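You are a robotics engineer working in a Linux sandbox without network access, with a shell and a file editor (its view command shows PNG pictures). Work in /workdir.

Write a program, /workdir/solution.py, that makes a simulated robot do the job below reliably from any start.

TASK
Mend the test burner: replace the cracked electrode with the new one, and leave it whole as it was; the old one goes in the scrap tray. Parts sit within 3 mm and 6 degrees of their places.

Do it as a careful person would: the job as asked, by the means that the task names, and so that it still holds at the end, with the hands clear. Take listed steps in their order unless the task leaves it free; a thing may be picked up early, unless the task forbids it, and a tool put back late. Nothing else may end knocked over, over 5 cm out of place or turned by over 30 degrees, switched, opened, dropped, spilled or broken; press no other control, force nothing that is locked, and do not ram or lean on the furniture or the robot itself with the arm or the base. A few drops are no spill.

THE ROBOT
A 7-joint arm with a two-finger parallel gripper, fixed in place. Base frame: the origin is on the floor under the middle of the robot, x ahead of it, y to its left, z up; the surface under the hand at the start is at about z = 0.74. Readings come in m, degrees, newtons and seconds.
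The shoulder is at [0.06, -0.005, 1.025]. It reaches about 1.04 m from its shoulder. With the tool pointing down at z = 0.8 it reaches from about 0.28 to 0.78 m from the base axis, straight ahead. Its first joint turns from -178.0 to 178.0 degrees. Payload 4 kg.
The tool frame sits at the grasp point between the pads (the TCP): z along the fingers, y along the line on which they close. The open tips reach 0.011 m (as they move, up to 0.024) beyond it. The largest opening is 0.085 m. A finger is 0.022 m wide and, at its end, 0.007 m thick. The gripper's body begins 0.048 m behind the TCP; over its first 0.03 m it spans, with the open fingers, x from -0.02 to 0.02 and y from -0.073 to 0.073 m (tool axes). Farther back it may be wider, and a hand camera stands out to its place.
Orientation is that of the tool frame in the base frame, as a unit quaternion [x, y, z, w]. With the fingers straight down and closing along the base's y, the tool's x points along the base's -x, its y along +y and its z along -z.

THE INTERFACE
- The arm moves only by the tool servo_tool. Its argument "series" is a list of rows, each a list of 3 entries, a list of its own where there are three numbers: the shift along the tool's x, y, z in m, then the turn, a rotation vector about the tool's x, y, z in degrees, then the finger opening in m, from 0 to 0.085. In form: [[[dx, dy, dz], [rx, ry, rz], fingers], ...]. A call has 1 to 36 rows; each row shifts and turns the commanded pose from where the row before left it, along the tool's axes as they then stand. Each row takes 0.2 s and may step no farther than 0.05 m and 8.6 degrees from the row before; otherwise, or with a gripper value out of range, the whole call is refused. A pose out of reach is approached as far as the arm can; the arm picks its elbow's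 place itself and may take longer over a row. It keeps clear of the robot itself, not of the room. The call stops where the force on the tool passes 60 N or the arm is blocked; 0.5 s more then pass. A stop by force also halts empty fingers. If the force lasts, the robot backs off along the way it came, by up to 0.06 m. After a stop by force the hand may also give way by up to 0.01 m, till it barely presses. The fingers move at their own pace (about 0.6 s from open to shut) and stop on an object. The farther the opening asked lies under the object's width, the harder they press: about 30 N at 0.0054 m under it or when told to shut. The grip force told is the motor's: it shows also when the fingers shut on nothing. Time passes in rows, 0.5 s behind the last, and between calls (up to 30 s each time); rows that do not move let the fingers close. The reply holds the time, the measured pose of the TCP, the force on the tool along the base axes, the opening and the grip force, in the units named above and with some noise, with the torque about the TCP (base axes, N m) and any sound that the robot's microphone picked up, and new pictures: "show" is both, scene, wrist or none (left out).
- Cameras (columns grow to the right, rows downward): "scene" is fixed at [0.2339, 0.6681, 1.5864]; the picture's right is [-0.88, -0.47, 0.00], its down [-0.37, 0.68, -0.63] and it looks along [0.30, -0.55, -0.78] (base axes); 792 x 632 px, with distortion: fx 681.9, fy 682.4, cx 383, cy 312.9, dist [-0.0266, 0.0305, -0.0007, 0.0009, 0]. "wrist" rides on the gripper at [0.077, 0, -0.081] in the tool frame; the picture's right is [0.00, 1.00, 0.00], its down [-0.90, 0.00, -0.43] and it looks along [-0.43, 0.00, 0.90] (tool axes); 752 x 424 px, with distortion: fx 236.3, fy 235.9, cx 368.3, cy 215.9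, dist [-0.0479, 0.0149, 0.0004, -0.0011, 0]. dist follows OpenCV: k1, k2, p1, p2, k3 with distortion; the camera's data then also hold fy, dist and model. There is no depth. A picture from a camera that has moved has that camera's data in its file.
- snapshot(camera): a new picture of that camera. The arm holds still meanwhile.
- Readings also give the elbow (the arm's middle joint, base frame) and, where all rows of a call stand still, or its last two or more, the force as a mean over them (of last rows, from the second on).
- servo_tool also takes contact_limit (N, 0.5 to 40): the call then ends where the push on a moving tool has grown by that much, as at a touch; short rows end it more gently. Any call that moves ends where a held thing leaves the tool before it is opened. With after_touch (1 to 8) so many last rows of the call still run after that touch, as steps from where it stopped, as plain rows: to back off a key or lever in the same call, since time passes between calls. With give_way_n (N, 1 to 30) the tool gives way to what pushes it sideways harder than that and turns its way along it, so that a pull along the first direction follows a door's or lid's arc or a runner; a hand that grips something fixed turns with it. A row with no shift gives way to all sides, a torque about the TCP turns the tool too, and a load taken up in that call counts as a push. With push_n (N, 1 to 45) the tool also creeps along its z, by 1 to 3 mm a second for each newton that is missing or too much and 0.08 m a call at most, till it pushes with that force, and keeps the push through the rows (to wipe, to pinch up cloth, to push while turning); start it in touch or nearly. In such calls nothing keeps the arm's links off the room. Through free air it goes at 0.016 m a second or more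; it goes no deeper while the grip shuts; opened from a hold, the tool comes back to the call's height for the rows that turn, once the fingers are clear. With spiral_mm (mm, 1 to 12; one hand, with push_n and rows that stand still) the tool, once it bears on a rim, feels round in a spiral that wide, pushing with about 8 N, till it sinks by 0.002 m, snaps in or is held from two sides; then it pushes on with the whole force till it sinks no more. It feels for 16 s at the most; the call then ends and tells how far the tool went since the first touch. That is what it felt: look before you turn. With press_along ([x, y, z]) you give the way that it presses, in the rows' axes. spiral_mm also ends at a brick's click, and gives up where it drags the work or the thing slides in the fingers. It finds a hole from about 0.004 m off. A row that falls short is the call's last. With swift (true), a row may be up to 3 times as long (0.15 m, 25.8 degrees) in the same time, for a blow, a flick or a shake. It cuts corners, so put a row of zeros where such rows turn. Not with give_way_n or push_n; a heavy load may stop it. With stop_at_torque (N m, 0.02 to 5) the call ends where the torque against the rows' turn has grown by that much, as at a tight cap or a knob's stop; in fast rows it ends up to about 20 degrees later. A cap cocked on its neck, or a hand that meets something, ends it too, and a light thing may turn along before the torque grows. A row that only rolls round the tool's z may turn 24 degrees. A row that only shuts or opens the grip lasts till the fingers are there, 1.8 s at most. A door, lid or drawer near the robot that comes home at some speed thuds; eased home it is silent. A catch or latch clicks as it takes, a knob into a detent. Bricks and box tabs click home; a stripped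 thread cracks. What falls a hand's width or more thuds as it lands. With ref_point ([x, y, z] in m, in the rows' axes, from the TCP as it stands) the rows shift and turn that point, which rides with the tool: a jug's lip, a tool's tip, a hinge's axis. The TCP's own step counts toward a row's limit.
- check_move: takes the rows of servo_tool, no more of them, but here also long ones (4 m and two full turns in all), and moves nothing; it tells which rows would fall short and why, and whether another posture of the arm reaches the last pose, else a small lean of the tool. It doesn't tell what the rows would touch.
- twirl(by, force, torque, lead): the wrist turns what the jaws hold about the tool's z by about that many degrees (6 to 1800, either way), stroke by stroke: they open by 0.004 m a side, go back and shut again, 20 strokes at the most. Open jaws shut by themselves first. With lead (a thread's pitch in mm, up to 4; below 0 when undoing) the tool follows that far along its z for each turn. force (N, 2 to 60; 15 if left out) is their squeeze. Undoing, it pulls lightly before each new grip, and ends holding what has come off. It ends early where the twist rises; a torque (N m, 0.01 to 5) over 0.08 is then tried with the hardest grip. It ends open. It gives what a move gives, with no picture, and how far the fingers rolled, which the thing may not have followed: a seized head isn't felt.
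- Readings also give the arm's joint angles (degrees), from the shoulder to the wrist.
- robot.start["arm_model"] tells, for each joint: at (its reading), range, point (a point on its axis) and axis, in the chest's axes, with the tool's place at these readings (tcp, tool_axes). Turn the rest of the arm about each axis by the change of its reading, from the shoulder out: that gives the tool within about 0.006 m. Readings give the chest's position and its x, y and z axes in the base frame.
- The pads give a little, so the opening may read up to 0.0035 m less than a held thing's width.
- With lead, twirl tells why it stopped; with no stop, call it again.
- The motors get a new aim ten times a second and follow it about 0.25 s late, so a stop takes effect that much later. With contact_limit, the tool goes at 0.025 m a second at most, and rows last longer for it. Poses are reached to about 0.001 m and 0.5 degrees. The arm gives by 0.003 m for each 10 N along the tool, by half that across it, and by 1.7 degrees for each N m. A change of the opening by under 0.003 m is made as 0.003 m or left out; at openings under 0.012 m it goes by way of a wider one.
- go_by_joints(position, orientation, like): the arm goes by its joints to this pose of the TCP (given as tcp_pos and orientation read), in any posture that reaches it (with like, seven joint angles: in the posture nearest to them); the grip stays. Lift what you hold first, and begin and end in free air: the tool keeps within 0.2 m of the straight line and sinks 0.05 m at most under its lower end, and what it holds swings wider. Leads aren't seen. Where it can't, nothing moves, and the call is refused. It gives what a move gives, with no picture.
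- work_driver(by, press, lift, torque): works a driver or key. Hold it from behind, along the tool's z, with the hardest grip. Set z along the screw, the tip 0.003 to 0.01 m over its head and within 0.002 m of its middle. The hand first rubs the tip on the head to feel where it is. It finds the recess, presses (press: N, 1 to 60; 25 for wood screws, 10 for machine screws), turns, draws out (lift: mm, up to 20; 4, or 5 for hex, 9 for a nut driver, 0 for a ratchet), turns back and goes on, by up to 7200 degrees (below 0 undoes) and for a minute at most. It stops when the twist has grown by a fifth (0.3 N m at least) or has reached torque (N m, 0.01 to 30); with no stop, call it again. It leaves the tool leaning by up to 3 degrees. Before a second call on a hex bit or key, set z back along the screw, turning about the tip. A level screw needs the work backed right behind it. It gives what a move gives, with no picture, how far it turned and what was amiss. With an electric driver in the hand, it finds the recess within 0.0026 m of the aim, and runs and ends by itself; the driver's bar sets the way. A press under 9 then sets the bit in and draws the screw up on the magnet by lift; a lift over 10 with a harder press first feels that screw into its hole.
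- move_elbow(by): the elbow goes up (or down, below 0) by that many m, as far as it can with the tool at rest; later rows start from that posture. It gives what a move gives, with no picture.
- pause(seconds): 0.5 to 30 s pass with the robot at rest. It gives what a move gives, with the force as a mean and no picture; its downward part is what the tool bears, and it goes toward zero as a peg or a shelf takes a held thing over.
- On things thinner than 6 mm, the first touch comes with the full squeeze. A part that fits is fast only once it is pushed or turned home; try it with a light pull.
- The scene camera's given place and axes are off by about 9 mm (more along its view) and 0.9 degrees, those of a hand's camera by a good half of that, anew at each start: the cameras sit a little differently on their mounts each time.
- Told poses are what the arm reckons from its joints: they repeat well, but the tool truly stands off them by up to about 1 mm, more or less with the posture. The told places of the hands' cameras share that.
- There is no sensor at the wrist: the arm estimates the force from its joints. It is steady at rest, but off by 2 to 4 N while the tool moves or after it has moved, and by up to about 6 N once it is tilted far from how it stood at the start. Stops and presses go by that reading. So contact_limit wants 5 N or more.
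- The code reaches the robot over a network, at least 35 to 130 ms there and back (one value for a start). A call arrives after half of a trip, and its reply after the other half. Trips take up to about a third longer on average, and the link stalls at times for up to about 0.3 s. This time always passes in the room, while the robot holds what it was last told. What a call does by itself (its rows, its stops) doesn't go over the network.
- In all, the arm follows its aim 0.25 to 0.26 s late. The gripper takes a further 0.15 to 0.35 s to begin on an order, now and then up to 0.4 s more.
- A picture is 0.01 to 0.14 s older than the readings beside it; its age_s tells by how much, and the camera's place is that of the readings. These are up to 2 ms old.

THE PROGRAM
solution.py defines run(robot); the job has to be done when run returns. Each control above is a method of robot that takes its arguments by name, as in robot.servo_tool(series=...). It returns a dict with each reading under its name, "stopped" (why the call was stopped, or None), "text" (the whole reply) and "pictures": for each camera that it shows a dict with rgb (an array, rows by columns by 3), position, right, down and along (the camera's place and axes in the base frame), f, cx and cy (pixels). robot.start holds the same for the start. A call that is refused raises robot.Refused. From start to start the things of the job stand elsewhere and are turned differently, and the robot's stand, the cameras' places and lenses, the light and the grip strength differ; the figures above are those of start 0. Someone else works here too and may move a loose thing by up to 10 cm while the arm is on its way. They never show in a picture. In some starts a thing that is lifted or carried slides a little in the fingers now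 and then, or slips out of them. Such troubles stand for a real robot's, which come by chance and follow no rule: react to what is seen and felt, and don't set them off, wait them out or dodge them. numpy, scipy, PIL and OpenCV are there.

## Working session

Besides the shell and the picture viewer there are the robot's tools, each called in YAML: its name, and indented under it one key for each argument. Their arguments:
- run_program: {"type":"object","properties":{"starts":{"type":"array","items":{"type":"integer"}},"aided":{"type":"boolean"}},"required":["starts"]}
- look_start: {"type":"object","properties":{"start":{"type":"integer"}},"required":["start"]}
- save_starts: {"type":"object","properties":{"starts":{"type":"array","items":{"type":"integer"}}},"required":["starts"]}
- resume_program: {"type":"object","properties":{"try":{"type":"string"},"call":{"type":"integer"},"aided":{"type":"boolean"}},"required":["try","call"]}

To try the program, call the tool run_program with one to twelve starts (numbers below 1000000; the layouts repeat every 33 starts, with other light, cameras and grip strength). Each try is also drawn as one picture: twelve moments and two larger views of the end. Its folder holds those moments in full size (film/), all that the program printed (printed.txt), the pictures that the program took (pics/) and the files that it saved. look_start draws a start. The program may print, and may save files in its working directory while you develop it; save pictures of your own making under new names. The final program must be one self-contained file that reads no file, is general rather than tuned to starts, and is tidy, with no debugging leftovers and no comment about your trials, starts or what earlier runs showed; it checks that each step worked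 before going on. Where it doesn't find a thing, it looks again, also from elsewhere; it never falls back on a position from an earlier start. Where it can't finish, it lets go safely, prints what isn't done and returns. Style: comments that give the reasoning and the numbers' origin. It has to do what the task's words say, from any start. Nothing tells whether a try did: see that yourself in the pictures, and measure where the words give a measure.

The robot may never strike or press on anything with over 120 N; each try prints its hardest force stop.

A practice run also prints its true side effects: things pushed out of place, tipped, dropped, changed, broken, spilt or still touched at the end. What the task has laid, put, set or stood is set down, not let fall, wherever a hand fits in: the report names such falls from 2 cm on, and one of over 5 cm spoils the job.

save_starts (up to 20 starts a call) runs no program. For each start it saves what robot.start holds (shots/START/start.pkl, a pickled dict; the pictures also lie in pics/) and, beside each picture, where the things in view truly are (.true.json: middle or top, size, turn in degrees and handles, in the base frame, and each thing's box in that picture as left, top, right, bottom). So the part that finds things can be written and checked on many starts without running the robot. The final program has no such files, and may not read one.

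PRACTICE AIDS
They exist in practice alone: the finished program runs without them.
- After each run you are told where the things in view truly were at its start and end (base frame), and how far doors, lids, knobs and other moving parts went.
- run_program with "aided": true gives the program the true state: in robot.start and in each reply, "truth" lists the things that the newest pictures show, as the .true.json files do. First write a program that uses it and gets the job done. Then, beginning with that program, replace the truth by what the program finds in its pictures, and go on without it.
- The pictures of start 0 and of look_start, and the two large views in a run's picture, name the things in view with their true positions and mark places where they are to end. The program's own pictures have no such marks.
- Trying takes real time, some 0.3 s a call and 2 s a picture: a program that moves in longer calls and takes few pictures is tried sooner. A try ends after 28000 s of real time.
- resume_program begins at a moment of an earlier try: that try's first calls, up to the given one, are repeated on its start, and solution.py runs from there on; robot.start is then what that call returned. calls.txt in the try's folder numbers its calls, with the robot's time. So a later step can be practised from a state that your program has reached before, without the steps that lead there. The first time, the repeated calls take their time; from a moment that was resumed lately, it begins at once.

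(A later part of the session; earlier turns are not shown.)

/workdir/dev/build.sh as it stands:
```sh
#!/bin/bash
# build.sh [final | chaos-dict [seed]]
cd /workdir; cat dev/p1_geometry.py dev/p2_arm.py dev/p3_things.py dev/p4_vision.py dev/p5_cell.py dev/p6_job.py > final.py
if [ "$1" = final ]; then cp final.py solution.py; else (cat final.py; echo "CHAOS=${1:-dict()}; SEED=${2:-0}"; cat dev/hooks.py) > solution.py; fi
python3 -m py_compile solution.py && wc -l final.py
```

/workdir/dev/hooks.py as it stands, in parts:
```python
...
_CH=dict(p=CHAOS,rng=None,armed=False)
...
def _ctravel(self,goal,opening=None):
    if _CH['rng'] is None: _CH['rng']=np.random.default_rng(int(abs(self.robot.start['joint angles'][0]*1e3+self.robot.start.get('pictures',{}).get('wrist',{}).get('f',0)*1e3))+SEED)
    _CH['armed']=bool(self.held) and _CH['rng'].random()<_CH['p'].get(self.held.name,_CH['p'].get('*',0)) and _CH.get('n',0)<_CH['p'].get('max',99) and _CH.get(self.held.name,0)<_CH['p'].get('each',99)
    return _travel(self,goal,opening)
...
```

```bash
cd /workdir; cat dev/p5_cell.py; cat dev/brief.sh; cat dev/finds.py
```

```text
# ----------------------------------------------------------------------------
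# The bench: what stands where, and moves of the hand that keep clear of it
# ----------------------------------------------------------------------------
ON_A_TOP = (4, 4, 0.3, 0.2, 0.2, 6)  # spreads for a thing that rests on a known top
ASKEW = (4, 4, 4, 6, 6, 6)
VIEWING_HEIGHT = 0.14  # the finger tips then pass 25 mm over the whole burner
SEARCH_SPOTS = [(0, 0), (-0.1, -0.2), (0.12, -0.25), (-0.1, 0.2), (0.12, 0.25), (0, -0.45),
                (0, 0.45)]  # from the burner; each pair of pictures covers 0.2 m round its spot


class Cell:
    def __init__(self, robot):
        self.robot, self.arm, self.mount = robot, Arm(robot), Mount()
        self.burner, self.tray, self.board = make_burner(), make_tray(), make_board()
        self.support, self.cap, self.crown = make_support(), make_cap(), make_crown()
        self.old = make_electrode("cracked electrode", "brown")
        self.new = make_electrode("new electrode", "ceramic")
        self.leaflet, self.bench = make_leaflet(0), BENCH_HEIGHT
        self.held, self.in_hand = None, None  # the part in the fingers, and its pose there
        self.told_mounts = []

    @property
    def things(self):
        return [self.burner, self.tray, self.board, self.leaflet,
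                self.support, self.cap, self.crown, self.old, self.new]

    @property
    def electrodes(self):
        return self.old, self.new

    def others(self, *but):
        return [thing for thing in self.things
                if thing.T is not None and thing is not self.held and thing not in but]

    def seat(self, part):
        return self.burner.T @ part.seat

    def is_on_bench(self, thing):
        return thing.heights().min() < self.bench + 3 * MM

    def look(self):
        """A wrist picture with the arm at rest; the hand's pose comes from the camera's."""
        arm = self.arm
        arm.move(rest=1, look=True)
        view = View(arm.reply["pictures"]["wrist"], self.mount, None)
        self.told_mounts.append(untwist(inverse(arm.tool) @ view.told))
        view.gap = arm.gap
        view.hand = make_hand(view.told @ inverse(twist(np.mean(self.told_mounts, 0))), arm.gap)
        if self.held:
            self.held.T = view.hand.T @ self.in_hand
        return view

    # -- moving ---------------------------------------------------------------
    def is_clear(self, tool, hand):
        """The arm cuts corners by 5 mm; carrying, by 2 mm, but the part may slide down."""
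        margin = 9 * MM if self.held else 12 * MM
        bodies = [(hand, tool)] + ([(self.held, tool @ self.in_hand)] if self.held else [])
        for body, body.T in bodies:
            if body.clearance(self.others(), self.bench, margin, 0.99 * margin) < margin:
                return False
        return True

    def travel(self, goal, opening=None):
        """Go straight across, over what is in the way, and down to the goal.

        Where the arm cannot follow, it tries with its elbow up and its fingers
        down, and at last from a fresh posture.
        """
        arm, stops = self.arm, [goal]
        for tries_left in (2, 1, 0):
            if not self.held and (arm.is_flipped or not tries_left):
                self.reset_posture(goal[:3, 3])
            try:
                for stop in stops:
                    arm.move(*self.route(stop, opening), step=0.015 if self.held else 0.04,
                             opening=opening)
                break
            except FellShort:
                if not tries_left:
                    raise
                arm.raise_elbow(0.0)
                stops = [pose(goal[:3, 3], tool_axes(lean_and_yaw(goal[:3, :3])[1])), goal]
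        arm.raise_elbow()
        if arm.aim[2, 3] > goal[2, 3] + 0.5 * MM:
            arm.move(goal, step=0.015)

    def draw_up(self, height=VIEWING_HEIGHT):
        """Lift the hand to this height over the bench, as far as the arm follows."""
        arm = self.arm
        with contextlib.suppress(FellShort):
            arm.move(at_height(arm.aim, max(arm.aim[2, 3], self.bench + height)), step=0.01)

    def reset_posture(self, toward):
        """Take a plain posture that faces this place.

        A move by the joints swings wide, so it is made near the robot and higher than the leaflet.
        """
        arm = self.arm
        here, there = (apply(level(*arm.shoulder[:2], self.bench, arm.bearing(place)),
                             (0.38, 0, 0.34)) for place in (arm.aim[:3, 3], toward))
        self.draw_up()
        with contextlib.suppress(FellShort):
            arm.move(pose(here, arm.aim[:3, :3]))
        arm.unwind(there)

    def route(self, goal, opening):
        """The corners of the way to over the goal.

        The empty hand keeps to one height.  A part is carried close over
        whatever lies under it, so that it would not fall far.
        """
        arm = self.arm
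        wider = max((opening or 0) - arm.gap, 0)
        hand = make_hand(None, min(arm.gap, opening or 1), wider, whole=True)
        lowest = (min if self.held else max)(arm.aim[2, 3], goal[2, 3])
        heights = lowest + np.arange(0, 0.3, 0.003 if self.held else 0.015)
        way, levels, k = arm.way([goal], 0.006), [], 0
        for T in way:
            while not self.is_clear(at_height(T, heights[k]), hand):
                k += 1
                if k == len(heights):
                    raise Setback("no clear way for the hand")
            while k > 0 and self.is_clear(at_height(T, heights[k - 1]), hand):
                k -= 1
            levels.append(k)
        levels = maximum_filter1d(levels, 3 if self.held else 2 * len(levels) + 1)
        steps = np.r_[True, np.diff(levels) != 0, True]
        corners = np.flatnonzero(steps[:-1] | steps[1:])
        return [at_height(way[k], heights[levels[k]]) for k in corners]

    def look_from(self, place, side, height=VIEWING_HEIGHT):
        """Look down on a place, from nearer the robot if the hand cannot be over it.

        side is the hand's yaw counted from the place's bearing: at 180 the
        camera is on the far side, at 90 on the robot's right.
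        """
        arm = self.arm
        bearing = arm.bearing(place)
        outward = turn("z", bearing)[:, 0]
        hand = make_hand(None, arm.gap, whole=True)
        for far in np.arange(max((place - arm.shoulder) @ outward, 0.35), 0.33, -0.02):
            x, y, _ = arm.shoulder + far * outward
            tool = pose((x, y, self.bench + height), tool_axes(bearing + side))
            if arm.strain(tool) < 0.95 and self.is_clear(tool, hand):
                break
        self.travel(tool)
        return self.look()

    # -- the survey -----------------------------------------------------------
    def survey(self):
        views = self.find_burner()
        self.bench = self.burner.T[2, 3]
        middle = self.burner.T[:3, 3]
        leaflet = self.leaflet = make_leaflet(yaw_of(self.burner.T))
        self.choose(leaflet, views, self.level_poses(leaflet, views, grid(middle, 0.5, 0.012)),
                    ON_A_TOP, 0.45)
        left = self.burner.T[:3, 1]
        views += [self.look_from(middle + shift * left, side, 0.2)
                  for shift, side in ((-0.2, 250), (-0.2, 130), (0.2, 110), (0.2, 230))]
        self.map_bench(views)
        for thing in (leaflet, self.board, self.tray, self.new):
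            self.find(thing, views, middle, 0.45)
        self.tray.doubted = self.tray.T is None
        self.new.doubted = True  # seen from one side, a standing electrode looks like a lying one

    def find_burner(self):
        """Try where the scene picture suggests, then look along the bench with the hand."""
        arm, whole = self.arm, make_whole_burner()
        places = grid(np.r_[arm.shoulder[:2], self.bench], 0.78, whole.grain)
        places = places[(places[:, 0] > 0) & (np.hypot(*(places - arm.shoulder).T[:2]) > 0.3)]
        view = View(self.robot.start["pictures"]["scene"], Mount(), make_hand(arm.tool, arm.gap))
        for bearing in (0, 45, -45, None):
            layers = cue_layers(whole, [view], [])
            for score, T in candidates(whole, layers, places, whole.rests)[:1]:
                views = score > 0.5 and self.calibrate(T[:3, 3])
                if views:
                    return views
            if bearing is not None:
                spot = arm.shoulder + turn("z", bearing)[:, 0] / 2
                self.reset_posture(spot)
                view = self.look_from(spot, 180, 0.32)
        raise Lost("the burner was not found")

    def calibrate(self, place):
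        """Measure the burner and the wrist camera's true mount together.

        The mount is off by up to 20 mm, and the parts have about 1 mm of play.
        Seen from several sides the burner must stay in one place, and the
        pads must be where the hand has them.  Returns the views, if all agree.
        """
        burner, whole = self.burner, make_whole_burner()
        parts = [self.support, self.cap, self.crown, self.old]
        views, traces, rests = [], [], whole.rests
        self.reset_posture(place)
        for side, height in ((180, 0.28), (90, 0.2), (90, 0.15), (180, 0.15), (270, 0.18)):
            views.append(self.look_from(place, side, height))
            layers = cue_layers(whole, views[-1:], [])
            found = candidates(whole, layers, grid(place, 0.07, 0.004), rests)
            if not found or found[0][0] < 0.45:
                return None
            trace, T = self.trace_burner(views[-1], found[0][1], parts)
            traces.append(trace)
            place, rests = np.r_[T[:2, 3], self.bench], [level(0, 0, 0, yaw_of(T))]
        burner.T = shifted(rests[0], place)
        mount = Freedom(self.mount, (10, 10, 10, 0.7, 0.7, 0.7))
        freedom = Freedom(burner, (30, 30, 1, 0.2, 0.2, 10), pose(place))
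        for slack in (30, 10, 3, 1):
            adjust(traces, [mount, freedom], slack)
        turn_to_mark(burner, views, [], 180)
        # With the fingers down, a higher camera over a higher burner looks the same,
        # but for the pads.
        mount, rough, up, tries = self.mount.T, burner.T, views[0].told[2, :3], []
        for rise in np.linspace(-0.018, 0.018, 7):
            self.mount.T, burner.T = shifted(mount, rise * up), shifted(rough, rise * UP)
            tries.append((self.fit_with_pads(views, parts), self.mount.T, burner.T))
        score, self.mount.T, T = best_first(tries)[0]
        if score < 0.45:  # a right fit bears out 75 % of the burner's edges and 90 % of the pads'
            self.mount.T, burner.T = np.eye(4), None
            return None
        burner.T = level(*T[:3, 3], yaw_of(T))
        for part in parts:
            part.T = self.seat(part)
        return views

    def fit_with_pads(self, views, parts):
        """Correct the mount and the burner; returns the burner's agreement times the pads'."""
        burner = self.burner
        freedoms = [Freedom(self.mount, (3, 3, 3, 0.5, 0.5, 0.5)),
                    Freedom(burner, (3, 3, 3, 0.2, 0.2, 2), pose(burner.T[:3, 3]))]
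        for reach in (4, 3, 2, 2):
            hiding = [Body(part.solids, self.seat(part)) for part in parts]
            traces = [Trace(view, burner, hiding + [view.hand], reach) for view in views]
            pads = [Trace(view, make_pad_edges(view.hand.T, view.gap), [], reach) for view in views]
            adjust(traces + pads, freedoms, reach / 3)
        return agreement(traces) * agreement(pads)

    def trace_burner(self, view, rough, parts):
        """The burner's edges in one picture, and the pose that fits them alone.

        Its edges lie close together, so the fit is begun all round the rough pose.
        """
        burner, tries = self.burner, []
        guesses = [level(0, 0, 0, yaw) for yaw in (-6, 0, 6)]
        guesses += [pose(7 * MM * axes[:, 0]) for axes in turned(360, 90)]
        toward = (view.eye - rough[:3, 3]) / (view.eye - rough[:3, 3])[2]
        for guess, rise in itertools.product(guesses, (-0.012, 0, 0.012)):
            burner.T = shifted(rough, rise * toward) @ guess
            hiding = [Body(part.solids, self.seat(part)) for part in parts[:3]]
            score = measure(burner, [view], hiding, (5, 5, 10, 0.5, 0.5, 5), reaches=(7, 5, 3, 2))
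            tries.append((score, Trace(view, burner, hiding + [view.hand], 2), burner.T))
        burner.T = None
        return max(tries, key=lambda entry: entry[0])[1:]

    def map_bench(self, views):
        """Note the bench's extent, and the places that were not seen to be bare mat."""
        cells = grid(self.burner.T[:3, 3], 0.55, 0.005)
        green, seen = np.zeros((2, len(cells)))
        for view in views:
            free = view.uncovered(self.others())
            green += view.sample(view.colours["bench"] * free, cells)
            seen += view.sample(free, cells)
        bare = (seen > 0.5) & (green > 0.7 * seen)
        self.extent = ConvexHull(cells[bare, :2]).equations
        self.not_bare = cKDTree(cells[~bare, :2])

    def from_edge(self, places):
        return -(places[:, :2] @ self.extent[:, :2].T + self.extent[:, 2]).max(1)

    # -- finding things -------------------------------------------------------
    def places(self, thing, middle, radius, step):
        """Places on the bench, each at the height of the top that is there."""
        places = grid(np.r_[middle[:2], self.bench], radius, step)
        places = places[self.from_edge(places) > 0.01]
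        if isinstance(thing, Part):
            tops = [(self.burner, 0), (self.burner, 1), (self.board, 0), (self.tray, 0)]
            for body, solid in ((b, b.solids[k]) for b, k in tops if b.T is not None):
                local = apply(inverse(body.T), places)[:, :2]
                over = np.all((local > solid.low[:2]) & (local < solid.high[:2]), 1)
                places[over, 2] = self.bench + solid.high[2]
        return places

    def level_poses(self, thing, views, places):
        """The likeliest poses in which the thing would rest on a top."""
        found = []
        for height in np.unique(places[:, 2]):
            layers = cue_layers(thing, views, self.others(thing), height + MM)
            found += candidates(thing, layers, places[places[:, 2] == height], thing.rests)
        return [T for score, T in best_first(found)[:12] if score > 0.25]

    def askew_poses(self, thing, views, middle, radius):
        """The likeliest poses at any height and tilt, as on an edge or on another part.

        The leaflet has pictures of the parts, and the support's hub looks like the cap.
        """
        layers = cue_layers(thing, views, [other for other in self.others(thing)
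                                           if other in (self.leaflet, self.support)])
        places = self.places(thing, middle, radius, 2 * thing.grain)
        places = np.vstack([places + rise * UP for rise in np.arange(0, 0.045, 2 * thing.grain)])
        found = [climb(thing, layers, T)
                 for _, T in candidates(thing, layers, places, thing.rests + thing.leans)[:24]]
        return [T for score, T in best_first(found)[:8] if score > 0.25]

    def choose(self, thing, views, poses, spreads, least):
        """Give the thing the pose that the views bear out best; returns its agreement.

        A part has to touch something, and must not be inside anything.  If no
        pose agrees well enough, the thing stays as it was, and the result is 0.
        """
        others, tries, before = self.others(thing), [], thing.T
        layers = cue_layers(thing, views, [])
        for thing.T in poses:
            edges = measure(thing, views, others, spreads, reaches=(9, 6, 4, 3, 2, 2))
            colour = likeness(thing, thing.T, layers)[0]
            gap = thing.clearance(others, self.bench, 4 * MM, -4 * MM)
            if edges >= least and colour > 0.2 and abs(gap) < 3.5 * MM:
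                tries.append((edges + colour, thing.T, edges))
        _, thing.T, edges = best_first(tries + [(0, before, 0)])[0]
        return edges

    def find(self, thing, views, middle, radius, fallen=False):
        """Right poses bear out 70 % of the edges and more, wrong ones seldom over 60 %."""
        places, before = self.places(thing, middle, radius, thing.grain), thing.T
        poses = self.level_poses(thing, views, places) + [before] * (before is not None)
        if fallen:
            poses.append(self.seat(thing))
        found = self.choose(thing, views, poses, ON_A_TOP, 0.68)
        if fallen and thing in self.electrodes:
            # At a wholly free tilt, too much on the burner looks like so small a thing.
            found = found or self.choose(thing, views, poses, ASKEW, 0.68)
        elif fallen and not (found and self.is_on_bench(thing)):
            poses += self.askew_poses(thing, views, middle, radius)
            found = self.choose(thing, views, poses, ASKEW, 0.58)
        if found:
            thing.keep_turn(before)
            if thing.mark:
                self.read_mark(thing, views)
        return found

    def read_mark(self, thing, views):
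        if turn_to_mark(thing, views, self.others(thing), 2):
            measure(thing, views, self.others(thing), (1, 1, 0, 0, 0, 3))

    def locate(self, thing):
        """Look for a thing where it was last, then all round the burner.

        What shows at the side of the pictures is looked at again from over it.
        In the wide search a look-alike may turn up first (the spare socket has
        up to 80 % of an electrode's edges), so only a sure find ends it early.
        """
        before, finds = thing.T, []
        near = [] if before is None else [thing.centre()] * 2
        wide = [apply(self.burner.T, (u, v, 0)) for u, v in SEARCH_SPOTS]
        for k, spot in enumerate(near + wide):
            thing.T = None
            score = self.look_for(thing, spot, 0.2, (200, 90) if k % 2 else (120, 240))
            if score and np.hypot(*(thing.centre() - spot)[:2]) > 0.04:
                score = self.look_for(thing, thing.centre(), 0.04, (240, 120))
            finds.append((score, thing.T if score else None))
            if score > (0 if k < len(near) else 0.85):
                break
        thing.T = best_first(finds)[0][1]
        if thing.T is None:
            raise Lost(f"the {thing.name} was not found")
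        thing.keep_turn(before)
        thing.doubted = False

    def look_for(self, thing, spot, radius, sides):
        views = [self.look_from(spot, side) for side in sides]
        return self.find(thing, views, spot, radius, fallen=isinstance(thing, Part))

    def sighting(self, thing, view):
        """The share of the thing's known place that is in sight, and its likeness there."""
        layers = cue_layers(thing, [view], self.others(thing) + [self.held] * bool(self.held))
        in_sight = view.sample(layers[0][2], apply(thing.T, thing.wireframe))[:, 0].mean()
        return in_sight, likeness(thing, thing.T, layers)[0]

    def keep_track(self, view, needed=None):
        """Follow what stood on the bench and is plainly gone; True if someone has moved it.

        A thing that is needed now is found anew in any case.  For a part, one view is not enough.
        """
        moved = False
        for thing in self.others(self.burner, self.leaflet):
            before, (in_sight, like) = thing.centre(), self.sighting(thing, view)
            gone = self.is_on_bench(thing) and in_sight > 0.8 and like < 0.3
            if gone or thing is needed:
                if not self.find(thing, [view], before, 0.13) and thing is needed:
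                    self.locate(thing)
                    return True
                if np.linalg.norm(thing.centre() - before) > 5 * MM:
                    moved, thing.doubted = True, isinstance(thing, Part)
        return moved
#!/bin/bash
# brief.sh RUNGLOB : the story after each drop
for f in /workdir/runs/$1/log.txt; do echo "## $f"; grep -h "CHAOS\|choose\|SETB\|MOVED\|TEXT\|TRANS\|plan" $f | awk '/CHAOS|SETB|MOVED/{n=7} n>0{print; n--}' | grep -v "chaos drop\|plan None" | sed 's/  */ /g; s/ yaw=[-0-9.]*//g; s/c[0-9]* p/p/; s/cpu=[0-9]*//; s/^ *[0-9.]* //' | cut -c1-140; done
import glob,re,sys
for f in sorted(glob.glob(f'/workdir/runs/{sys.argv[1]}*/log.txt')):
    print('##',f.split('/')[3]); ms=[]
    for l in open(f):
        m=re.search(r'measure (.*?) \[(.*?)\] (\d\.\d\d) (uvz=\[.*?\])',l)
        if m: ms.append(m.groups()); continue
        m=re.search(r'choose (.*?) (True|False) (uvz=\[.*?\]|None)(.*ERR=\[(.*?)\])?',l)
        if m:
            s=[x for x in ms if x[0]==m[1] and (x[3]==m[3] or m[2]=='False')]
            e=[float(v) for v in re.findall(r'-?\d+\.?\d*',m[5] or '')]
            print(f"   {m[1]} {m[2]} n={len(s[-1][1].split(',')) if s else 0} {max([x[2] for x in s],default='')} err={round(sum(v*v for v in e)**.5) if e and 'leaf' not in m[1] else ''}",end=';'); ms=[]
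        elif re.search('LOCATE|SETB|bare|TEXT|MISS|END',l): print('\n',l.strip()[:160])
```

```bash
cd /workdir; cat dev/p3_things.py dev/p4_vision.py
```

```text
# ----------------------------------------------------------------------------
# The things of the job.  Sizes are in mm, from fits to close wrist pictures.
# Each thing's origin is the middle of its foot.
# ----------------------------------------------------------------------------
BENCH_HEIGHT = 0.74  # as the task gives it; the survey measures it
CORNERS = [(1, 1), (1, -1), (-1, 1), (-1, -1)]


class Thing(Body):
    """A body that can be found in pictures; its pose is None while unknown.

    grain: the step in mm of the search for it.
    cues: pairs of a colour and the solids (None for all) whose silhouette has it.
    rests: the ways it can be turned while it rests on a level top.
    mark: a colour and the points that show it, which tell the thing's yaw.
    rim_only: it is of one colour, so that only its silhouette makes edges.
    period: the turn about its axis after which it looks the same, 0 if it is round.
    """

    def __init__(self, name, solids, grain, cues, rests, mark=None, lines=(), rim_only=False,
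                 period=360):
        super().__init__(solids, None, lines)
        self.name, self.grain, self.mark = name, grain * MM, mark
        self.rim_only, self.period = rim_only, period
        self.doubted = False  # True while it has yet to be looked at closely, from two sides
        self.cues = [(colour, some or solids) for colour, some in cues]
        self.middle = (self.wireframe.min(0) + self.wireframe.max(0)) / 2
        self.rests = [self.resting(axes) for axes in rests]

    def resting(self, axes):
        """The pose with these axes that has its middle over the origin and lies on z = 0."""
        x, y, _ = axes @ self.middle
        return pose((-x, -y, -(self.wireframe @ axes[2]).min()), axes)

    def centre(self):
        return apply(self.T, self.middle)

    def keep_turn(self, before):
        """Of the turns about its axis that look alike, take the one nearest to that before."""
        if before is not None:
            by = yaw_of(inverse(self.T) @ before)
            self.T = self.T @ level(0, 0, 0, by - (wrapped(by, self.period) if self.period else 0))

    def heights(self):
        return apply(self.T, self.wireframe)[:, 2]


class Part(Thing):
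    """A thing that is carried, and that has a seat on the burner.

    seat: its place in the burner's frame; entry: from how high over the seat it can touch.
    slack: if it bears less high than this over the seat, it is in and not on a rim.
    holds: places to grip it, each with its width, its middle (waist) and how far the
        tips best go beyond that (depth).  All but the first are for when it has toppled.
    sides: the angle between the directions from which it can be gripped.
    leans: further ways it can be turned, while it rests partly on something higher.
    """

    def __init__(self, *args, seat, entry, slack, holds, sides, leans=(), **more):
        super().__init__(*args, **more)
        self.leans = [self.resting(axes) for axes in leans]
        self.seat = pose(np.multiply(seat, MM))
        self.entry, self.slack, self.sides = entry * MM, slack * MM, sides
        self.holds = [[np.multiply(size, MM) for size in hold] for hold in holds]
        self.width, self.waist, self.depth = self.holds[0]

    @property
    def upside_down(self):
        return tilt_of(self.T) > 120


def turned(period, step, tilt=0.0):
    return [turn("z", yaw) @ turn("y", tilt) for yaw in np.arange(0, period, step)]


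EITHER_WAY_UP = [np.eye(3), turn("y", 180)]


def make_burner():
    """The fixed part.  Its x points to the copper gas pipe, away from the electrode."""
    solids = [Box((-68, 68), (-91, 91), (0, 8), show="t"),
              Box((-65.3, 65.3), (-69.3, 69.3), (8, 30), show="t"),
              Box((-67.5, 67.5), (-71.5, 71.5), (8, 27), show=""),
              Tube(0, 0, 40.2, 30, 30.3, show="t"),
              Tube(0, 0, 21, 30, 45.4, 13.6, show="tm"),
              Tube(-31, 0, 9, 30, 45.3, 5, show="tm"),
              Box((67, 108), (-5, 5), (0, 24), show="")]
    solids += [Tube(63 * a, 83 * b, 6, 8, 8.6, show="t") for a, b in CORNERS]
    solids += [Tube(45 * a, 45 * b, 9.7, 30, 34, 6.2, show="tbmf") for a, b in CORNERS]
    pipe = [(x, y, 20) for x in (78, 84, 90, 96) for y in (-2, 0, 2)]
    return Thing("burner", solids, 5, [("other", None)], turned(1, 1), ("brass", pipe))


def make_whole_burner():
    """The burner with its parts on, as it looks from afar."""
    solids = [Box((-68, 68), (-91, 91), (0, 8)), Box((-66, 66), (-70, 70), (8, 30)),
              Tube(0, 0, 36, 30, 90)]
    cues = [("other", None), ("dark", [Tube(0, 0, 24, 66, 90)])]
    return Thing("burner", solids, 10, cues, turned(180, 15))


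def make_tray():
    solids = [Box((-58, 58), (-78, 78), (0, 6))]
    for side in (1, -1):
        solids += [Box((46 * side, 60 * side), (-80, 80), (0, 35)),
                   Box((-60, 60), (66 * side, 80 * side), (0, 35))]
    return Thing("scrap tray", solids, 6, [("red", None)], turned(180, 10), rim_only=True)


def make_board():
    solids = [Box((-28, 28), (-35, 35), (0, 8.4), show="t"),
              Tube(0, 0, 8.1, 8.4, 19.2, 5.15, show="tm")]
    return Thing("spare socket", solids, 4, [("pale", None)], turned(180, 15))


def make_leaflet(facing):
    """An A3 card that leans back 27 degrees, toward its x, over a flat foot."""
    solids = [Box((-3, 0), (-210, 210), (0, 297), turn("y", 26.8)),
              Box((0, 190), (-200, 200), (0, 2))]
    rests = [turn("z", facing + yaw) for yaw in range(-30, 31, 4)]
    return Thing("leaflet", solids, 12, [("other", None)], rests, rim_only=True)


def make_support():
    """It is gripped by its hub, between the arms.

    On its side it is tilted 88 degrees; with feet on the burner's top about 18,
    and with one on the crown about 36.
    """
    solids = [Tube(0, 0, 18, 49, 60.5, 10.8)]
    solids += [Box((16, 68.7), (-4, 4), (50, 59), turn("z", 45 + 90 * k)) for k in range(4)]
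    solids += [Tube(45 * a, 45 * b, 4.7, 0, 51) for a, b in CORNERS]
    rests = turned(90, 5) + turned(90, 5, 180) + turned(360, 8, 88)
    leans = [axes @ spin for axes in turned(360, 60, 18) + turned(360, 30, 36)
             for spin in turned(90, 11.25)]
    holds = [(36, (0, 0, 55), 8.5)] + [(9.4, (45 * a, 45 * b, 22), 10) for a, b in CORNERS]
    return Part("pan support", solids, 3, [("dark", None)], rests, rim_only=True, period=90,
                seat=(0, 0, 30), entry=4, slack=2.3, holds=holds, sides=90, leans=leans)


def make_cap():
    """Its glossy wall mirrors the mat, so only its faces have a colour of their own."""
    solids = [Tube(0, 0, 25.3, 5.3, 12.6, show="ts"), Tube(0, 0, 15, 0, 5.3, show="t"),
              Tube(0, 0, 8, 12.6, 13.8, show="")]
    cues = [("dark", [Tube(0, 0, 25.3, 8.5, 9.5)])]
    holds = [(50.6, (0, 0, 9), 6.5), (50.6, (0, 0, 6.5), 4.5)]
    return Part("cap", solids, 3, cues, EITHER_WAY_UP, period=0,
                seat=(0, 0, 60), entry=5.3, slack=3, holds=holds, sides=15)


def make_crown():
    """It is gripped by its brass ring.  The notch for the electrode is on the side of -x."""
    solids = [Tube(0, 0, 22.8, 20.6, 33.3, 18.9), Tube(0, 0, 38, 17, 20.6, show="tb"),
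              Tube(0, 0, 12.8, 0, 17, show="t"), Tube(0, 0, 8.7, 20.6, 25.7, show="t")]
    cues = [("brass", [solids[0], Tube(0, 0, 19, 24.7, 25.7, 8.7)])]
    notch = [(x, y, 19) for x in (-28, -31, -34) for y in (-4, -2, 0, 2, 4)]
    flanks = [((-24.5, y, 20.6), (-37, y, 20.6)) for y in (5.15, -5.15)]
    holds = [(45.6, (0, 0, 29), 6.3), (25.6, (0, 0, 5), 7)]
    return Part("flame crown", solids, 3, cues, EITHER_WAY_UP, ("bench", notch), flanks,
                seat=(0, 0, 32), entry=23, slack=9, holds=holds, sides=10)


def make_electrode(name, colour):
    """Body, collar and stem; lying on its collar and its shoulder, it is tilted 101 degrees."""
    solids = [Tube(0, 0, 4.05, 15, 33.5), Tube(0, 0, 7.6, 12, 15), Tube(0, 0, 3.7, 0, 12),
              Tube(0, 0, 1, 33.5, 39)]
    rests = turned(1, 1) + turned(360, 15, 101)
    holds = [(8.1, (0, 0, 28), 8), (15.2, (0, 0, 13.5), 6)]
    return Part(name, solids, 2, [(colour, solids[:3])], rests, rim_only=True, period=0,
                seat=(-31, 0, 33), entry=12.3, slack=9, holds=holds, sides=15)


def make_hand(tool, gap, sweep=0.0, whole=False):
    """What the hand fills and hides, from the data sheet and the pictures.

    With sweep it takes in the fingers' way to an opening that much wider, and
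    with whole also what lies behind the wrist camera's view.
    """
    inner, outer, tip = gap / 2 / MM, (gap + sweep) / 2 / MM, tip_reach(gap) / MM
    solids = [Box((-22, 22), (-42, 42), (-80, -58))]
    for side in (1, -1):
        solids += [Box((-11, 11), (side * inner, side * (outer + 7)), (tip - 38, tip)),
                   Box((-8, 8), (side * (inner + 6), side * (outer + 15)), (tip - 38, tip - 12)),
                   Box((-18, 18), (side * inner, side * (outer + 30)), (tip - 58, tip - 41)),
                   Box((-20, 20), (0, side * max(outer + 32, 64)), (-80, tip - 58))]
    if whole:
        solids += [Tube(0, 0, 48, -330, -78), Box((45, 103), (-25, 25), (-135, -58)),
                   Box((-72, 88), (-50, 50), (-180, -100))]
    return Body(solids, tool)


def make_pad_edges(tool, gap):
    """Those edges of the pads that the wrist camera always sees."""
    inner, tip = gap / 2 / MM, tip_reach(gap) / MM
    lines = [((-11, 0.18, -24), (-11, 0.18, -2)), ((-9, 0.18, 0.4), (7, 0.18, 0.4)),
             ((11, 1, -3.2), (11, 5.5, -3.2)), ((11, 6.56, -10), (11, 6.56, -4)),
             ((11, 1.5, -35), (11, 1.5, -4)), ((11, 2, -37.2), (11, 5, -37.2))]
    return Body([], tool, [[(x, side * (inner + y), tip + z) for x, y, z in line]
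                           for line in lines for side in (1, -1)])


# ----------------------------------------------------------------------------
# Pictures
# ----------------------------------------------------------------------------
BENCH_COLOUR = np.array([59.0, 119.0, 94.0])  # each picture is balanced to this


def ramp(value, start, end):
    return np.clip((value - start) / (end - start), 0, 1)


class Mount:
    """How a camera truly sits, relative to its told place."""

    def __init__(self):
        self.T = np.eye(4)


class View:
    """A picture, freed of distortion and colour cast, and the hand that is in it."""

    def __init__(self, picture, mount, hand):
        self.mount, self.hand = mount, hand
        axes = np.c_[picture["right"], picture["down"], picture["along"]]
        self.told = pose(picture["position"], Rotation.from_matrix(axes).as_matrix())
        self.focal = np.array([picture["f"], picture.get("fy", picture["f"])])
        self.middle = np.array([picture["cx"], picture["cy"]])
        self.size = picture["rgb"].shape[1::-1]
        matrix = np.vstack([np.c_[np.diag(self.focal), self.middle], UP])
        maps = cv2.initUndistortRectifyMap(matrix, np.array(picture.get("dist", [0.0] * 5)), None,
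                                           matrix, self.size, cv2.CV_32FC1)
        image = cv2.remap(picture["rgb"].astype(np.float32), *maps, cv2.INTER_CUBIC,
                          borderMode=cv2.BORDER_REPLICATE)
        image = np.maximum(cv2.GaussianBlur(image, (0, 0), 0.6), 0)
        r, g, b = image.transpose(2, 0, 1)
        mat = (g - r > 0.2 * (g + r) + 5) & (g > b)
        if mat.sum() > 1000:
            image *= np.float32(BENCH_COLOUR / np.median(image[mat], axis=0))
        self.image = image
        self.colours = self._colours()

    def _colours(self):
        """How far each pixel belongs to each colour, from 0 to 1.

        The hues keep their ratios in shade (the mat's green is 0.33); light and
        dark overlap, since a gloss on black is as bright as white in shade.
        Ceramic is as pale as steel, and so comes with its brightness and warmth.
        """
        r, g, b = self.image.transpose(2, 0, 1)
        green = (g - r) / (g + r + 10)
        bench = ramp(green, 0.13, 0.23) * ramp(g - b, -3, 3)
        red = ramp(green, -0.18, -0.3)
        warmth = (r - b) / (r + b + 10) * (1 - red)
        brass = ramp(warmth, 0.22, 0.36)
        other = (1 - bench) * (1 - red)
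        grey = other * (1 - brass)
        pale = grey * ramp(g, 65, 105)
        return {"bench": bench, "red": red, "other": other,
                "brass": brass, "brown": ramp(warmth, 0.1, 0.22),
                "pale": pale, "dark": grey * ramp(g, 140, 95),
                "ceramic": np.dstack([pale, g, 2.5 * (r - b)])}

    @property
    def camera(self):
        return self.told @ self.mount.T

    @property
    def eye(self):
        return self.camera[:3, 3]

    def project(self, points):
        local = apply(inverse(self.camera), points)
        spots = self.focal * local[..., :2] / np.maximum(local[..., 2:], 1e-4) + self.middle
        return np.clip(spots, -3e4, 3e4)

    def shows(self, points, margin=6):
        spots = self.project(points)
        return np.all((spots > margin) & (spots < np.array(self.size) - margin), axis=-1)

    def sample(self, layer, points):
        """The layer's values at the points; 0 outside the picture."""
        spots = self.project(points).astype(np.float32).reshape(-1, 2)
        values = np.zeros((len(spots),) + layer.shape[2:], np.float32)
        for k in range(0, len(spots), 30000):  # remap takes no longer rows
            values[k:k + 30000] = cv2.remap(layer, spots[None, k:k + 30000], None,
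                                            cv2.INTER_LINEAR)[0]
        return values.reshape(points.shape[:-1] + layer.shape[2:])

    def uncovered(self, bodies, above=-np.inf):
        """1 where neither the hand shows nor a solid that rises above this height."""
        covered = np.zeros(self.size[::-1], np.uint8)
        for body in bodies + [self.hand]:
            for solid in body.solids:
                corners = apply(body.T, solid.outline())
                if corners[:, 2].max() > above:
                    self._paint(covered, corners)
        return np.float32(cv2.dilate(covered, np.ones((3, 3), np.uint8)) == 0)

    def _paint(self, canvas, corners, near=0.02):
        depth = apply(inverse(self.camera), corners)[:, 2] - near
        front = depth > 0
        if front.any():
            share = (depth[front, None] / (depth[front, None] - depth[~front]))[..., None]
            cuts = corners[front, None] * (1 - share) + corners[~front] * share
            spots = self.project(np.vstack([corners[front], cuts.reshape(-1, 3)]))
            cv2.fillConvexPoly(canvas, cv2.convexHull(np.int32(spots + 0.5)), 1)


# ----------------------------------------------------------------------------
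# Finding a thing roughly, by the colours on both sides of its silhouette
# ----------------------------------------------------------------------------
def grid(middle, radius, step):
    """Level places round middle."""
    line = np.arange(-np.floor(radius / step), np.floor(radius / step) + 1) * step
    x, y = (v.ravel() for v in np.meshgrid(line, line))
    return np.c_[x, y, 0 * x][np.hypot(x, y) <= radius] + middle


def cue_layers(thing, views, others, above=-np.inf):
    layers = []
    for view in views:
        free = view.uncovered(others, above)
        layers += [(view, solids, np.dstack([free, view.colours[colour]]))
                   for colour, solids in thing.cues]
    return layers


def likeness(thing, T, layers, shifts=np.zeros((1, 3))):
    """For each shift of the pose T: up to 1 where the pictures show the thing.

    What is covered counts for nothing, but half of the rim has to be seen.
    """
    total, seen, count = np.zeros(len(shifts)), np.zeros(len(shifts)), 0
    for view, solids, layer in layers:
        if view.shows(apply(T, thing.wireframe[::7])).any():
            points, _, inward = Body(solids, T).rim(view.eye, 1.5 * thing.grain, thing.grain)
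            inner, outer = (view.sample(layer, points + side * inward + shifts[:, None])
                            for side in (1, -1))
            free, step = inner[..., 0] * outer[..., 0], inner - outer
            shading = ramp(np.linalg.norm(step[..., 2:], axis=-1), 8, 24)
            total += (free * (step[..., 1] + inner[..., 1] * outer[..., 1] * shading)).sum(1)
            seen += free.sum(1)
            count += len(points)
    return total / np.maximum(seen, max(count / 2, 1))


def sift(T, layers, shifts):
    """Those shifts of the pose T at which the thing's core has its colour.

    A few views may disagree, as something unknown may stand in their way.
    """
    ayes, noes = np.zeros((2, len(shifts)), int)
    for view, solids, layer in layers:
        core = apply(T, [point for solid in solids for point in solid.core()])
        free, colour = view.sample(layer, core + shifts[:, None]).transpose(2, 0, 1)[:2]
        seen, coloured = free.mean(1) > 0.3, (colour * free).sum(1) > 0.3 * free.sum(1)
        ayes, noes = ayes + (seen & coloured), noes + (seen & ~coloured)
        keep = noes <= len(layers) // 4
        shifts, ayes, noes = shifts[keep], ayes[keep], noes[keep]
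    return shifts[ayes > 2 * noes]


def candidates(thing, layers, places, rests):
    """Poses of the thing with their likeness, the best first.

    The silhouette is drawn once for each tile of places, since it hardly
    changes within a quarter of the way to the camera.
    """
    found = []
    tile = 0.5 * min(view.eye[2] - places[:, 2].mean() for view, _, _ in layers)
    for rest in rests:
        here = sift(rest, layers, places)
        cells = np.floor((here[:, :2] - here[:, :2].min(0, initial=9)) / tile) @ [1000, 1]
        for cell in np.unique(cells):
            some = here[cells == cell]
            middle = some.mean(0)
            scores = likeness(thing, shifted(rest, middle), layers, some - middle)
            found.append((scores.max(), shifted(rest, some[scores.argmax()])))
    return best_first(found)


def best_first(entries):
    return sorted(entries, key=lambda entry: -entry[0])


def climb(thing, layers, T):
    """Tilt, turn and shift the pose T in ever finer steps while its likeness grows."""
    cube = np.array(list(itertools.product(range(-2, 3), repeat=3))) * thing.grain
    for step, shifts in ((20, cube), (10, cube / 2), (4, cube / 3)):
        best = -1
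        for _ in range(5):
            pivot, tries = pose(apply(T, thing.middle)), []
            for by in np.vstack([np.eye(3), -np.eye(3), 0 * UP]):
                other = pivot @ twist(np.r_[0, 0, 0, np.radians(step) * by]) @ inverse(pivot) @ T
                scores = likeness(thing, other, layers, shifts)
                tries.append((scores.max(), shifted(other, shifts[scores.argmax()])))
            if best_first(tries)[0][0] <= best:
                break
            best, T = best_first(tries)[0]
    return best, T


# ----------------------------------------------------------------------------
# Measuring a pose finely, by laying the model's edges on the picture's
# ----------------------------------------------------------------------------
class Trace:
    """A body's edge points, each with the picture's edge nearest to it."""

    def __init__(self, view, body, others, reach):
        self.view, self.body = view, body
        pixel = np.linalg.norm(body.T[:3, 3] - view.eye) / view.focal[0]
        if getattr(body, "rim_only", False):
            points, directions, _ = body.rim(view.eye, 2.5 * pixel, 0.4 * pixel)
        else:
            points, directions = body.edges(view.eye, 2.5 * pixel)
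        seen = view.shows(points)
        for other in others + [body]:
            if other.solids:
                seen &= ~other.hides(points, view.eye, 0.15 * MM if other is body else -1.5 * pixel)
        points, directions = points[seen], directions[seen]
        spots = view.project(points)
        along = unit(view.project(points + 1e-4 * directions) - spots)
        self.points = apply(inverse(body.T), points)
        self.normals = along[:, ::-1] * [1, -1]
        self.spots, self.weights = spots, np.zeros(len(spots))
        if len(spots):
            offsets, strengths = self._nearest_edges(spots, along, reach)
            self.spots = spots + offsets[:, None] * self.normals
            self.weights = ramp(strengths, 4, 16)  # the grain makes up to 4 grey levels a pixel

    def _nearest_edges(self, spots, along, reach):
        offsets = np.arange(-reach - 1, reach + 1.01, 0.5)
        lines = spots[:, None] + offsets[:, None] * self.normals[:, None]
        profile = np.mean([cv2.remap(self.view.image, np.float32(lines + k * along[:, None]), None,
                                     cv2.INTER_CUBIC) for k in (-1.2, 0, 1.2)], axis=0)
        slope = np.linalg.norm(profile[:, 2:] - profile[:, :-2], axis=2)
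        before, at, after = slope[:, :-2], slope[:, 1:-1], slope[:, 2:]
        offsets = offsets[2:-2]
        peaks = (at > before) & (at >= after)
        worth = peaks * at * np.exp(-0.5 * (offsets / (0.6 * reach)) ** 2)
        best = np.arange(len(spots)), worth.argmax(1)
        a, b, c = before[best], at[best], after[best]
        finer = np.clip(0.25 * (a - c) / np.minimum(a - 2 * b + c, -1e-6), -0.25, 0.25)
        return offsets[best[1]] + finer, b * peaks[best]

    def misses(self):
        """How far, in pixels, each picture edge lies from the model's."""
        spots = self.view.project(apply(self.body.T, self.points))
        return ((self.spots - spots) * self.normals).sum(1)

    def slopes(self, frame):
        """The edges' motion in pixels for a twist of the body in this frame."""
        camera, points = self.view.camera, apply(self.body.T, self.points)
        local = apply(inverse(camera), points)
        sideways = self.normals * self.view.focal / local[:, 2:]
        inward = -(sideways * local[:, :2]).sum(1) / local[:, 2]
        pull = np.c_[sideways, inward] @ camera[:3, :3].T @ frame[:3, :3]
        return np.c_[pull, np.cross(apply(inverse(frame), points), pull)]


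class Freedom:
    """How far a body or a mount may be from where it is believed to be.

    The spreads are in mm along, then in degrees about, the axes of frame.
    """

    def __init__(self, owner, spreads, frame=np.eye(4)):
        self.owner, self.frame, self.start = owner, frame, owner.T
        self.spreads = np.r_[np.multiply(spreads[:3], MM), np.radians(spreads[3:])]
        self.moved = np.zeros(6)

    def slopes(self, trace):
        if self.owner is trace.body:
            return trace.slopes(self.frame @ twist(self.moved))
        if self.owner is trace.view.mount:
            return -trace.slopes(trace.view.camera)
        return np.zeros((len(trace.points), 6))

    def move(self, by):
        self.moved = untwist(twist(self.moved) @ twist(by))
        if isinstance(self.owner, Mount):
            self.owner.T = self.start @ twist(self.moved)
        else:
            self.owner.T = self.frame @ twist(self.moved) @ inverse(self.frame) @ self.start


def adjust(traces, freedoms, slack):
    """Least squares over the freedoms; misses beyond slack pixels count little."""
    spreads = np.concatenate([freedom.spreads for freedom in freedoms])
    for _ in range(3):
        misses = np.concatenate([trace.misses() for trace in traces])
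        weights = np.concatenate([trace.weights for trace in traces]) / (1 + (misses / slack) ** 2)
        slopes = spreads * np.block([[freedom.slopes(trace) for freedom in freedoms]
                                     for trace in traces])
        moved = np.concatenate([freedom.moved for freedom in freedoms]) / np.maximum(spreads, 1e-9)
        change = np.linalg.solve(slopes.T @ (weights[:, None] * slopes) + np.eye(len(spreads)),
                                 slopes.T @ (weights * misses) - moved * (spreads > 0))
        for freedom, by in zip(freedoms, (change * spreads).reshape(-1, 6)):
            freedom.move(by)


def agreement(traces):
    """The share of the model's edges in sight that the pictures have too."""
    hits = np.concatenate([(np.abs(t.misses()) < 0.9) & (t.weights > 0.15) for t in traces])
    return hits.sum() / max(len(hits), 20)


def measure(thing, views, others, spreads, frame=None, reaches=(4, 3, 2, 2)):
    """Correct the thing's pose from the views and return the agreement."""
    freedom = Freedom(thing, spreads, pose(thing.centre()) if frame is None else frame)
    for reach in reaches:
        traces = [Trace(view, thing, others + [view.hand], reach) for view in views]
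        adjust(traces, [freedom], reach / 3)
    return agreement(traces)


def turn_to_mark(thing, views, others, step):
    """Turn the thing about its axis, by a multiple of step, to where its mark shows, if it does."""
    colour, points = thing.mark
    poses = [thing.T @ level(0, 0, 0, yaw) for yaw in np.arange(0, 360, step)]
    spots = np.array([apply(T, np.multiply(points, MM)) for T in poses])
    shown = np.max([view.sample(view.colours[colour] * view.uncovered(others), spots).mean(1)
                    for view in views], axis=0)
    plain = shown.max() - np.median(shown) > 0.2
    if plain:
        thing.T = poses[shown.argmax()]
    return plain
```

```bash
cd /workdir; python3 - <<'E'
p='dev/hooks.py'; s=open(p).read()
s=s.replace("_CH['armed']=bool(self.held) and","_CH['armed']=bool(self.held) and (self.scrapped or not _CH['p'].get('late')) and")
open(p,'w').write(s)
E
dev/build.sh "dict(**{'pan support':1},max=1,each=1,late=1,edge=(-0.04,0.02))" 3; ls runs | tail -5
```

```text
1835 final.py
052_start218
052_start219
052_start220
053_start212
053_start213
```

run_program:
  starts: [1,5,9,14]
  aided: true

```text
start 1: the program ran to its end; ended at 840 s after 371 calls; force stops 0; side effects: none; picture: runs/054_start1/film.png
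truly, at the start (base frame, m): new electrode middle [0.487, 0.45, 0.759], turned 65.0 degrees; flame crown middle [0.333, 0.474, 0.789], turned -135.0 degrees; enamel cap middle [0.332, 0.474, 0.807], turned -45.0 degrees; pan support middle [0.332, 0.474, 0.801], turned -45.0 degrees; cracked electrode middle [0.311, 0.452, 0.792], turned -45.0 degrees; scrap tray top [0.156, 0.721, 0.746], turned -45.0 degrees; electrode board middle [0.509, 0.368, 0.749], turned -45.0 degrees
truly, at the end (base frame, m): new electrode middle [0.311, 0.452, 0.792], turned 65.0 degrees; flame crown middle [0.333, 0.473, 0.789], turned -136.0 degrees; enamel cap middle [0.333, 0.473, 0.807], turned -46.0 degrees; pan support middle [0.333, 0.473, 0.801], turned -45.0 degrees; cracked electrode middle [0.156, 0.721, 0.765], turned 35.0 degrees; scrap tray top [0.156, 0.721, 0.746], turned -45.0 degrees; leaflet middle [0.46, 0.704, 0.873], turned -53.0 degrees; electrode board middle [0.509, 0.368, 0.749], turned -45.0 degrees; scrap tray middle [0.156, 0.721, 0.757], turned -45.0 degrees
Trying again: the fingers did not close on the cap.
chaos pan support
Trying again: chaos drop.
Trying again: the arm was stopped: stopped in row 5: the held thing left the tool; the commanded pose is now the measured one.
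The burner is whole again with the new electrode; the old one is in the scrap tray.

start 5: the program ran to its end; ended at 496 s after 221 calls; force stops 0; side effects: none; picture: runs/054_start5/film.png
truly, at the start (base frame, m): new electrode middle [0.536, 0.36, 0.759], turned 140.0 degrees; flame crown middle [0.439, 0.438, 0.789], turned -135.0 degrees; enamel cap middle [0.438, 0.438, 0.807], turned -45.0 degrees; pan support middle [0.438, 0.438, 0.801], turned -45.0 degrees; cracked electrode middle [0.417, 0.416, 0.792], turned -45.0 degrees; scrap tray top [0.262, 0.686, 0.746], turned -45.0 degrees; electrode board middle [0.615, 0.332, 0.749], turned -45.0 degrees
truly, at the end (base frame, m): new electrode middle [0.417, 0.417, 0.792], turned 136.0 degrees; flame crown middle [0.439, 0.438, 0.789], turned -136.0 degrees; enamel cap middle [0.439, 0.438, 0.807], turned -45.0 degrees; pan support middle [0.439, 0.438, 0.801], turned -45.0 degrees; cracked electrode middle [0.26, 0.687, 0.765], turned -5.0 degrees; scrap tray top [0.262, 0.686, 0.746], turned -45.0 degrees; electrode board middle [0.615, 0.332, 0.749], turned -45.0 degrees; leaflet middle [0.688, 0.566, 0.873], turned -40.0 degrees; scrap tray middle [0.262, 0.686, 0.757], turned -45.0 degrees
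Trying again: the arm was stopped: stopped in row 6: the held thing left the tool; the commanded pose is now the measured one.
The burner is whole again with the new electrode; the old one is in the scrap tray.

start 9: the program ran to its end; ended at 738 s after 337 calls; force stops 0; side effects: none; picture: runs/054_start9/film.png
truly, at the start (base frame, m): new electrode middle [0.571, 0.345, 0.759], turned -94.0 degrees; flame crown middle [0.333, 0.545, 0.789], turned -135.0 degrees; enamel cap middle [0.332, 0.544, 0.807], turned -45.0 degrees; pan support middle [0.332, 0.544, 0.801], turned -45.0 degrees; cracked electrode middle [0.311, 0.522, 0.792], turned -45.0 degrees; scrap tray top [0.156, 0.792, 0.746], turned -45.0 degrees
truly, at the end (base frame, m): new electrode middle [0.311, 0.523, 0.792], turned -96.0 degrees; flame crown middle [0.333, 0.544, 0.789], turned -138.0 degrees; enamel cap middle [0.332, 0.544, 0.807], turned -45.0 degrees; pan support middle [0.332, 0.545, 0.801], turned 45.0 degrees; cracked electrode middle [0.155, 0.792, 0.765], turned -85.0 degrees; scrap tray top [0.156, 0.792, 0.746], turned -45.0 degrees; leaflet middle [0.588, 0.628, 0.873], turned -42.0 degrees; electrode board middle [0.509, 0.438, 0.749], turned -45.0 degrees; scrap tray middle [0.156, 0.792, 0.757], turned -45.0 degrees
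chaos pan support
Trying again: chaos drop.
The burner is whole again with the new electrode; the old one is in the scrap tray.

start 14: the program ran to its end; ended at 869 s after 277 calls; force stops 0; side effects: burner support on the floor; picture: runs/054_start14/film.png
truly, at the start (base frame, m): new electrode middle [0.597, 0.132, 0.759], turned -71.0 degrees; flame crown middle [0.52, 0.2, 0.789], turned 180.0 degrees; enamel cap middle [0.52, 0.2, 0.807], turned -90.0 degrees; pan support middle [0.52, 0.2, 0.801], turned -90.0 degrees; cracked electrode middle [0.489, 0.2, 0.792], turned -90.0 degrees; scrap tray top [0.57, 0.5, 0.746], turned -90.0 degrees
truly, at the end (base frame, m): new electrode middle [0.488, 0.2, 0.792], turned -71.0 degrees; flame crown middle [0.52, 0.199, 0.789], turned 178.0 degrees; enamel cap middle [0.52, 0.2, 0.807], turned -90.0 degrees; cracked electrode middle [0.57, 0.501, 0.765], turned -130.0 degrees; scrap tray top [0.57, 0.5, 0.746], turned -90.0 degrees; scrap tray middle [0.57, 0.5, 0.757], turned -90.0 degrees
Trying again: the arm was stopped: stopped in row 9: the held thing left the tool; the commanded pose is now the measured one.
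moved seen 51
Trying again: the flame crown is not where it was.
Trying again: the arm was stopped: stopped in row 10: the held thing left the tool; the commanded pose is now the measured one.
chaos pan support
Trying again: chaos drop.
Stopped, since the pan support was not found. Not done: the flame crown is not on the burner; the pan support is not on the burner.
```

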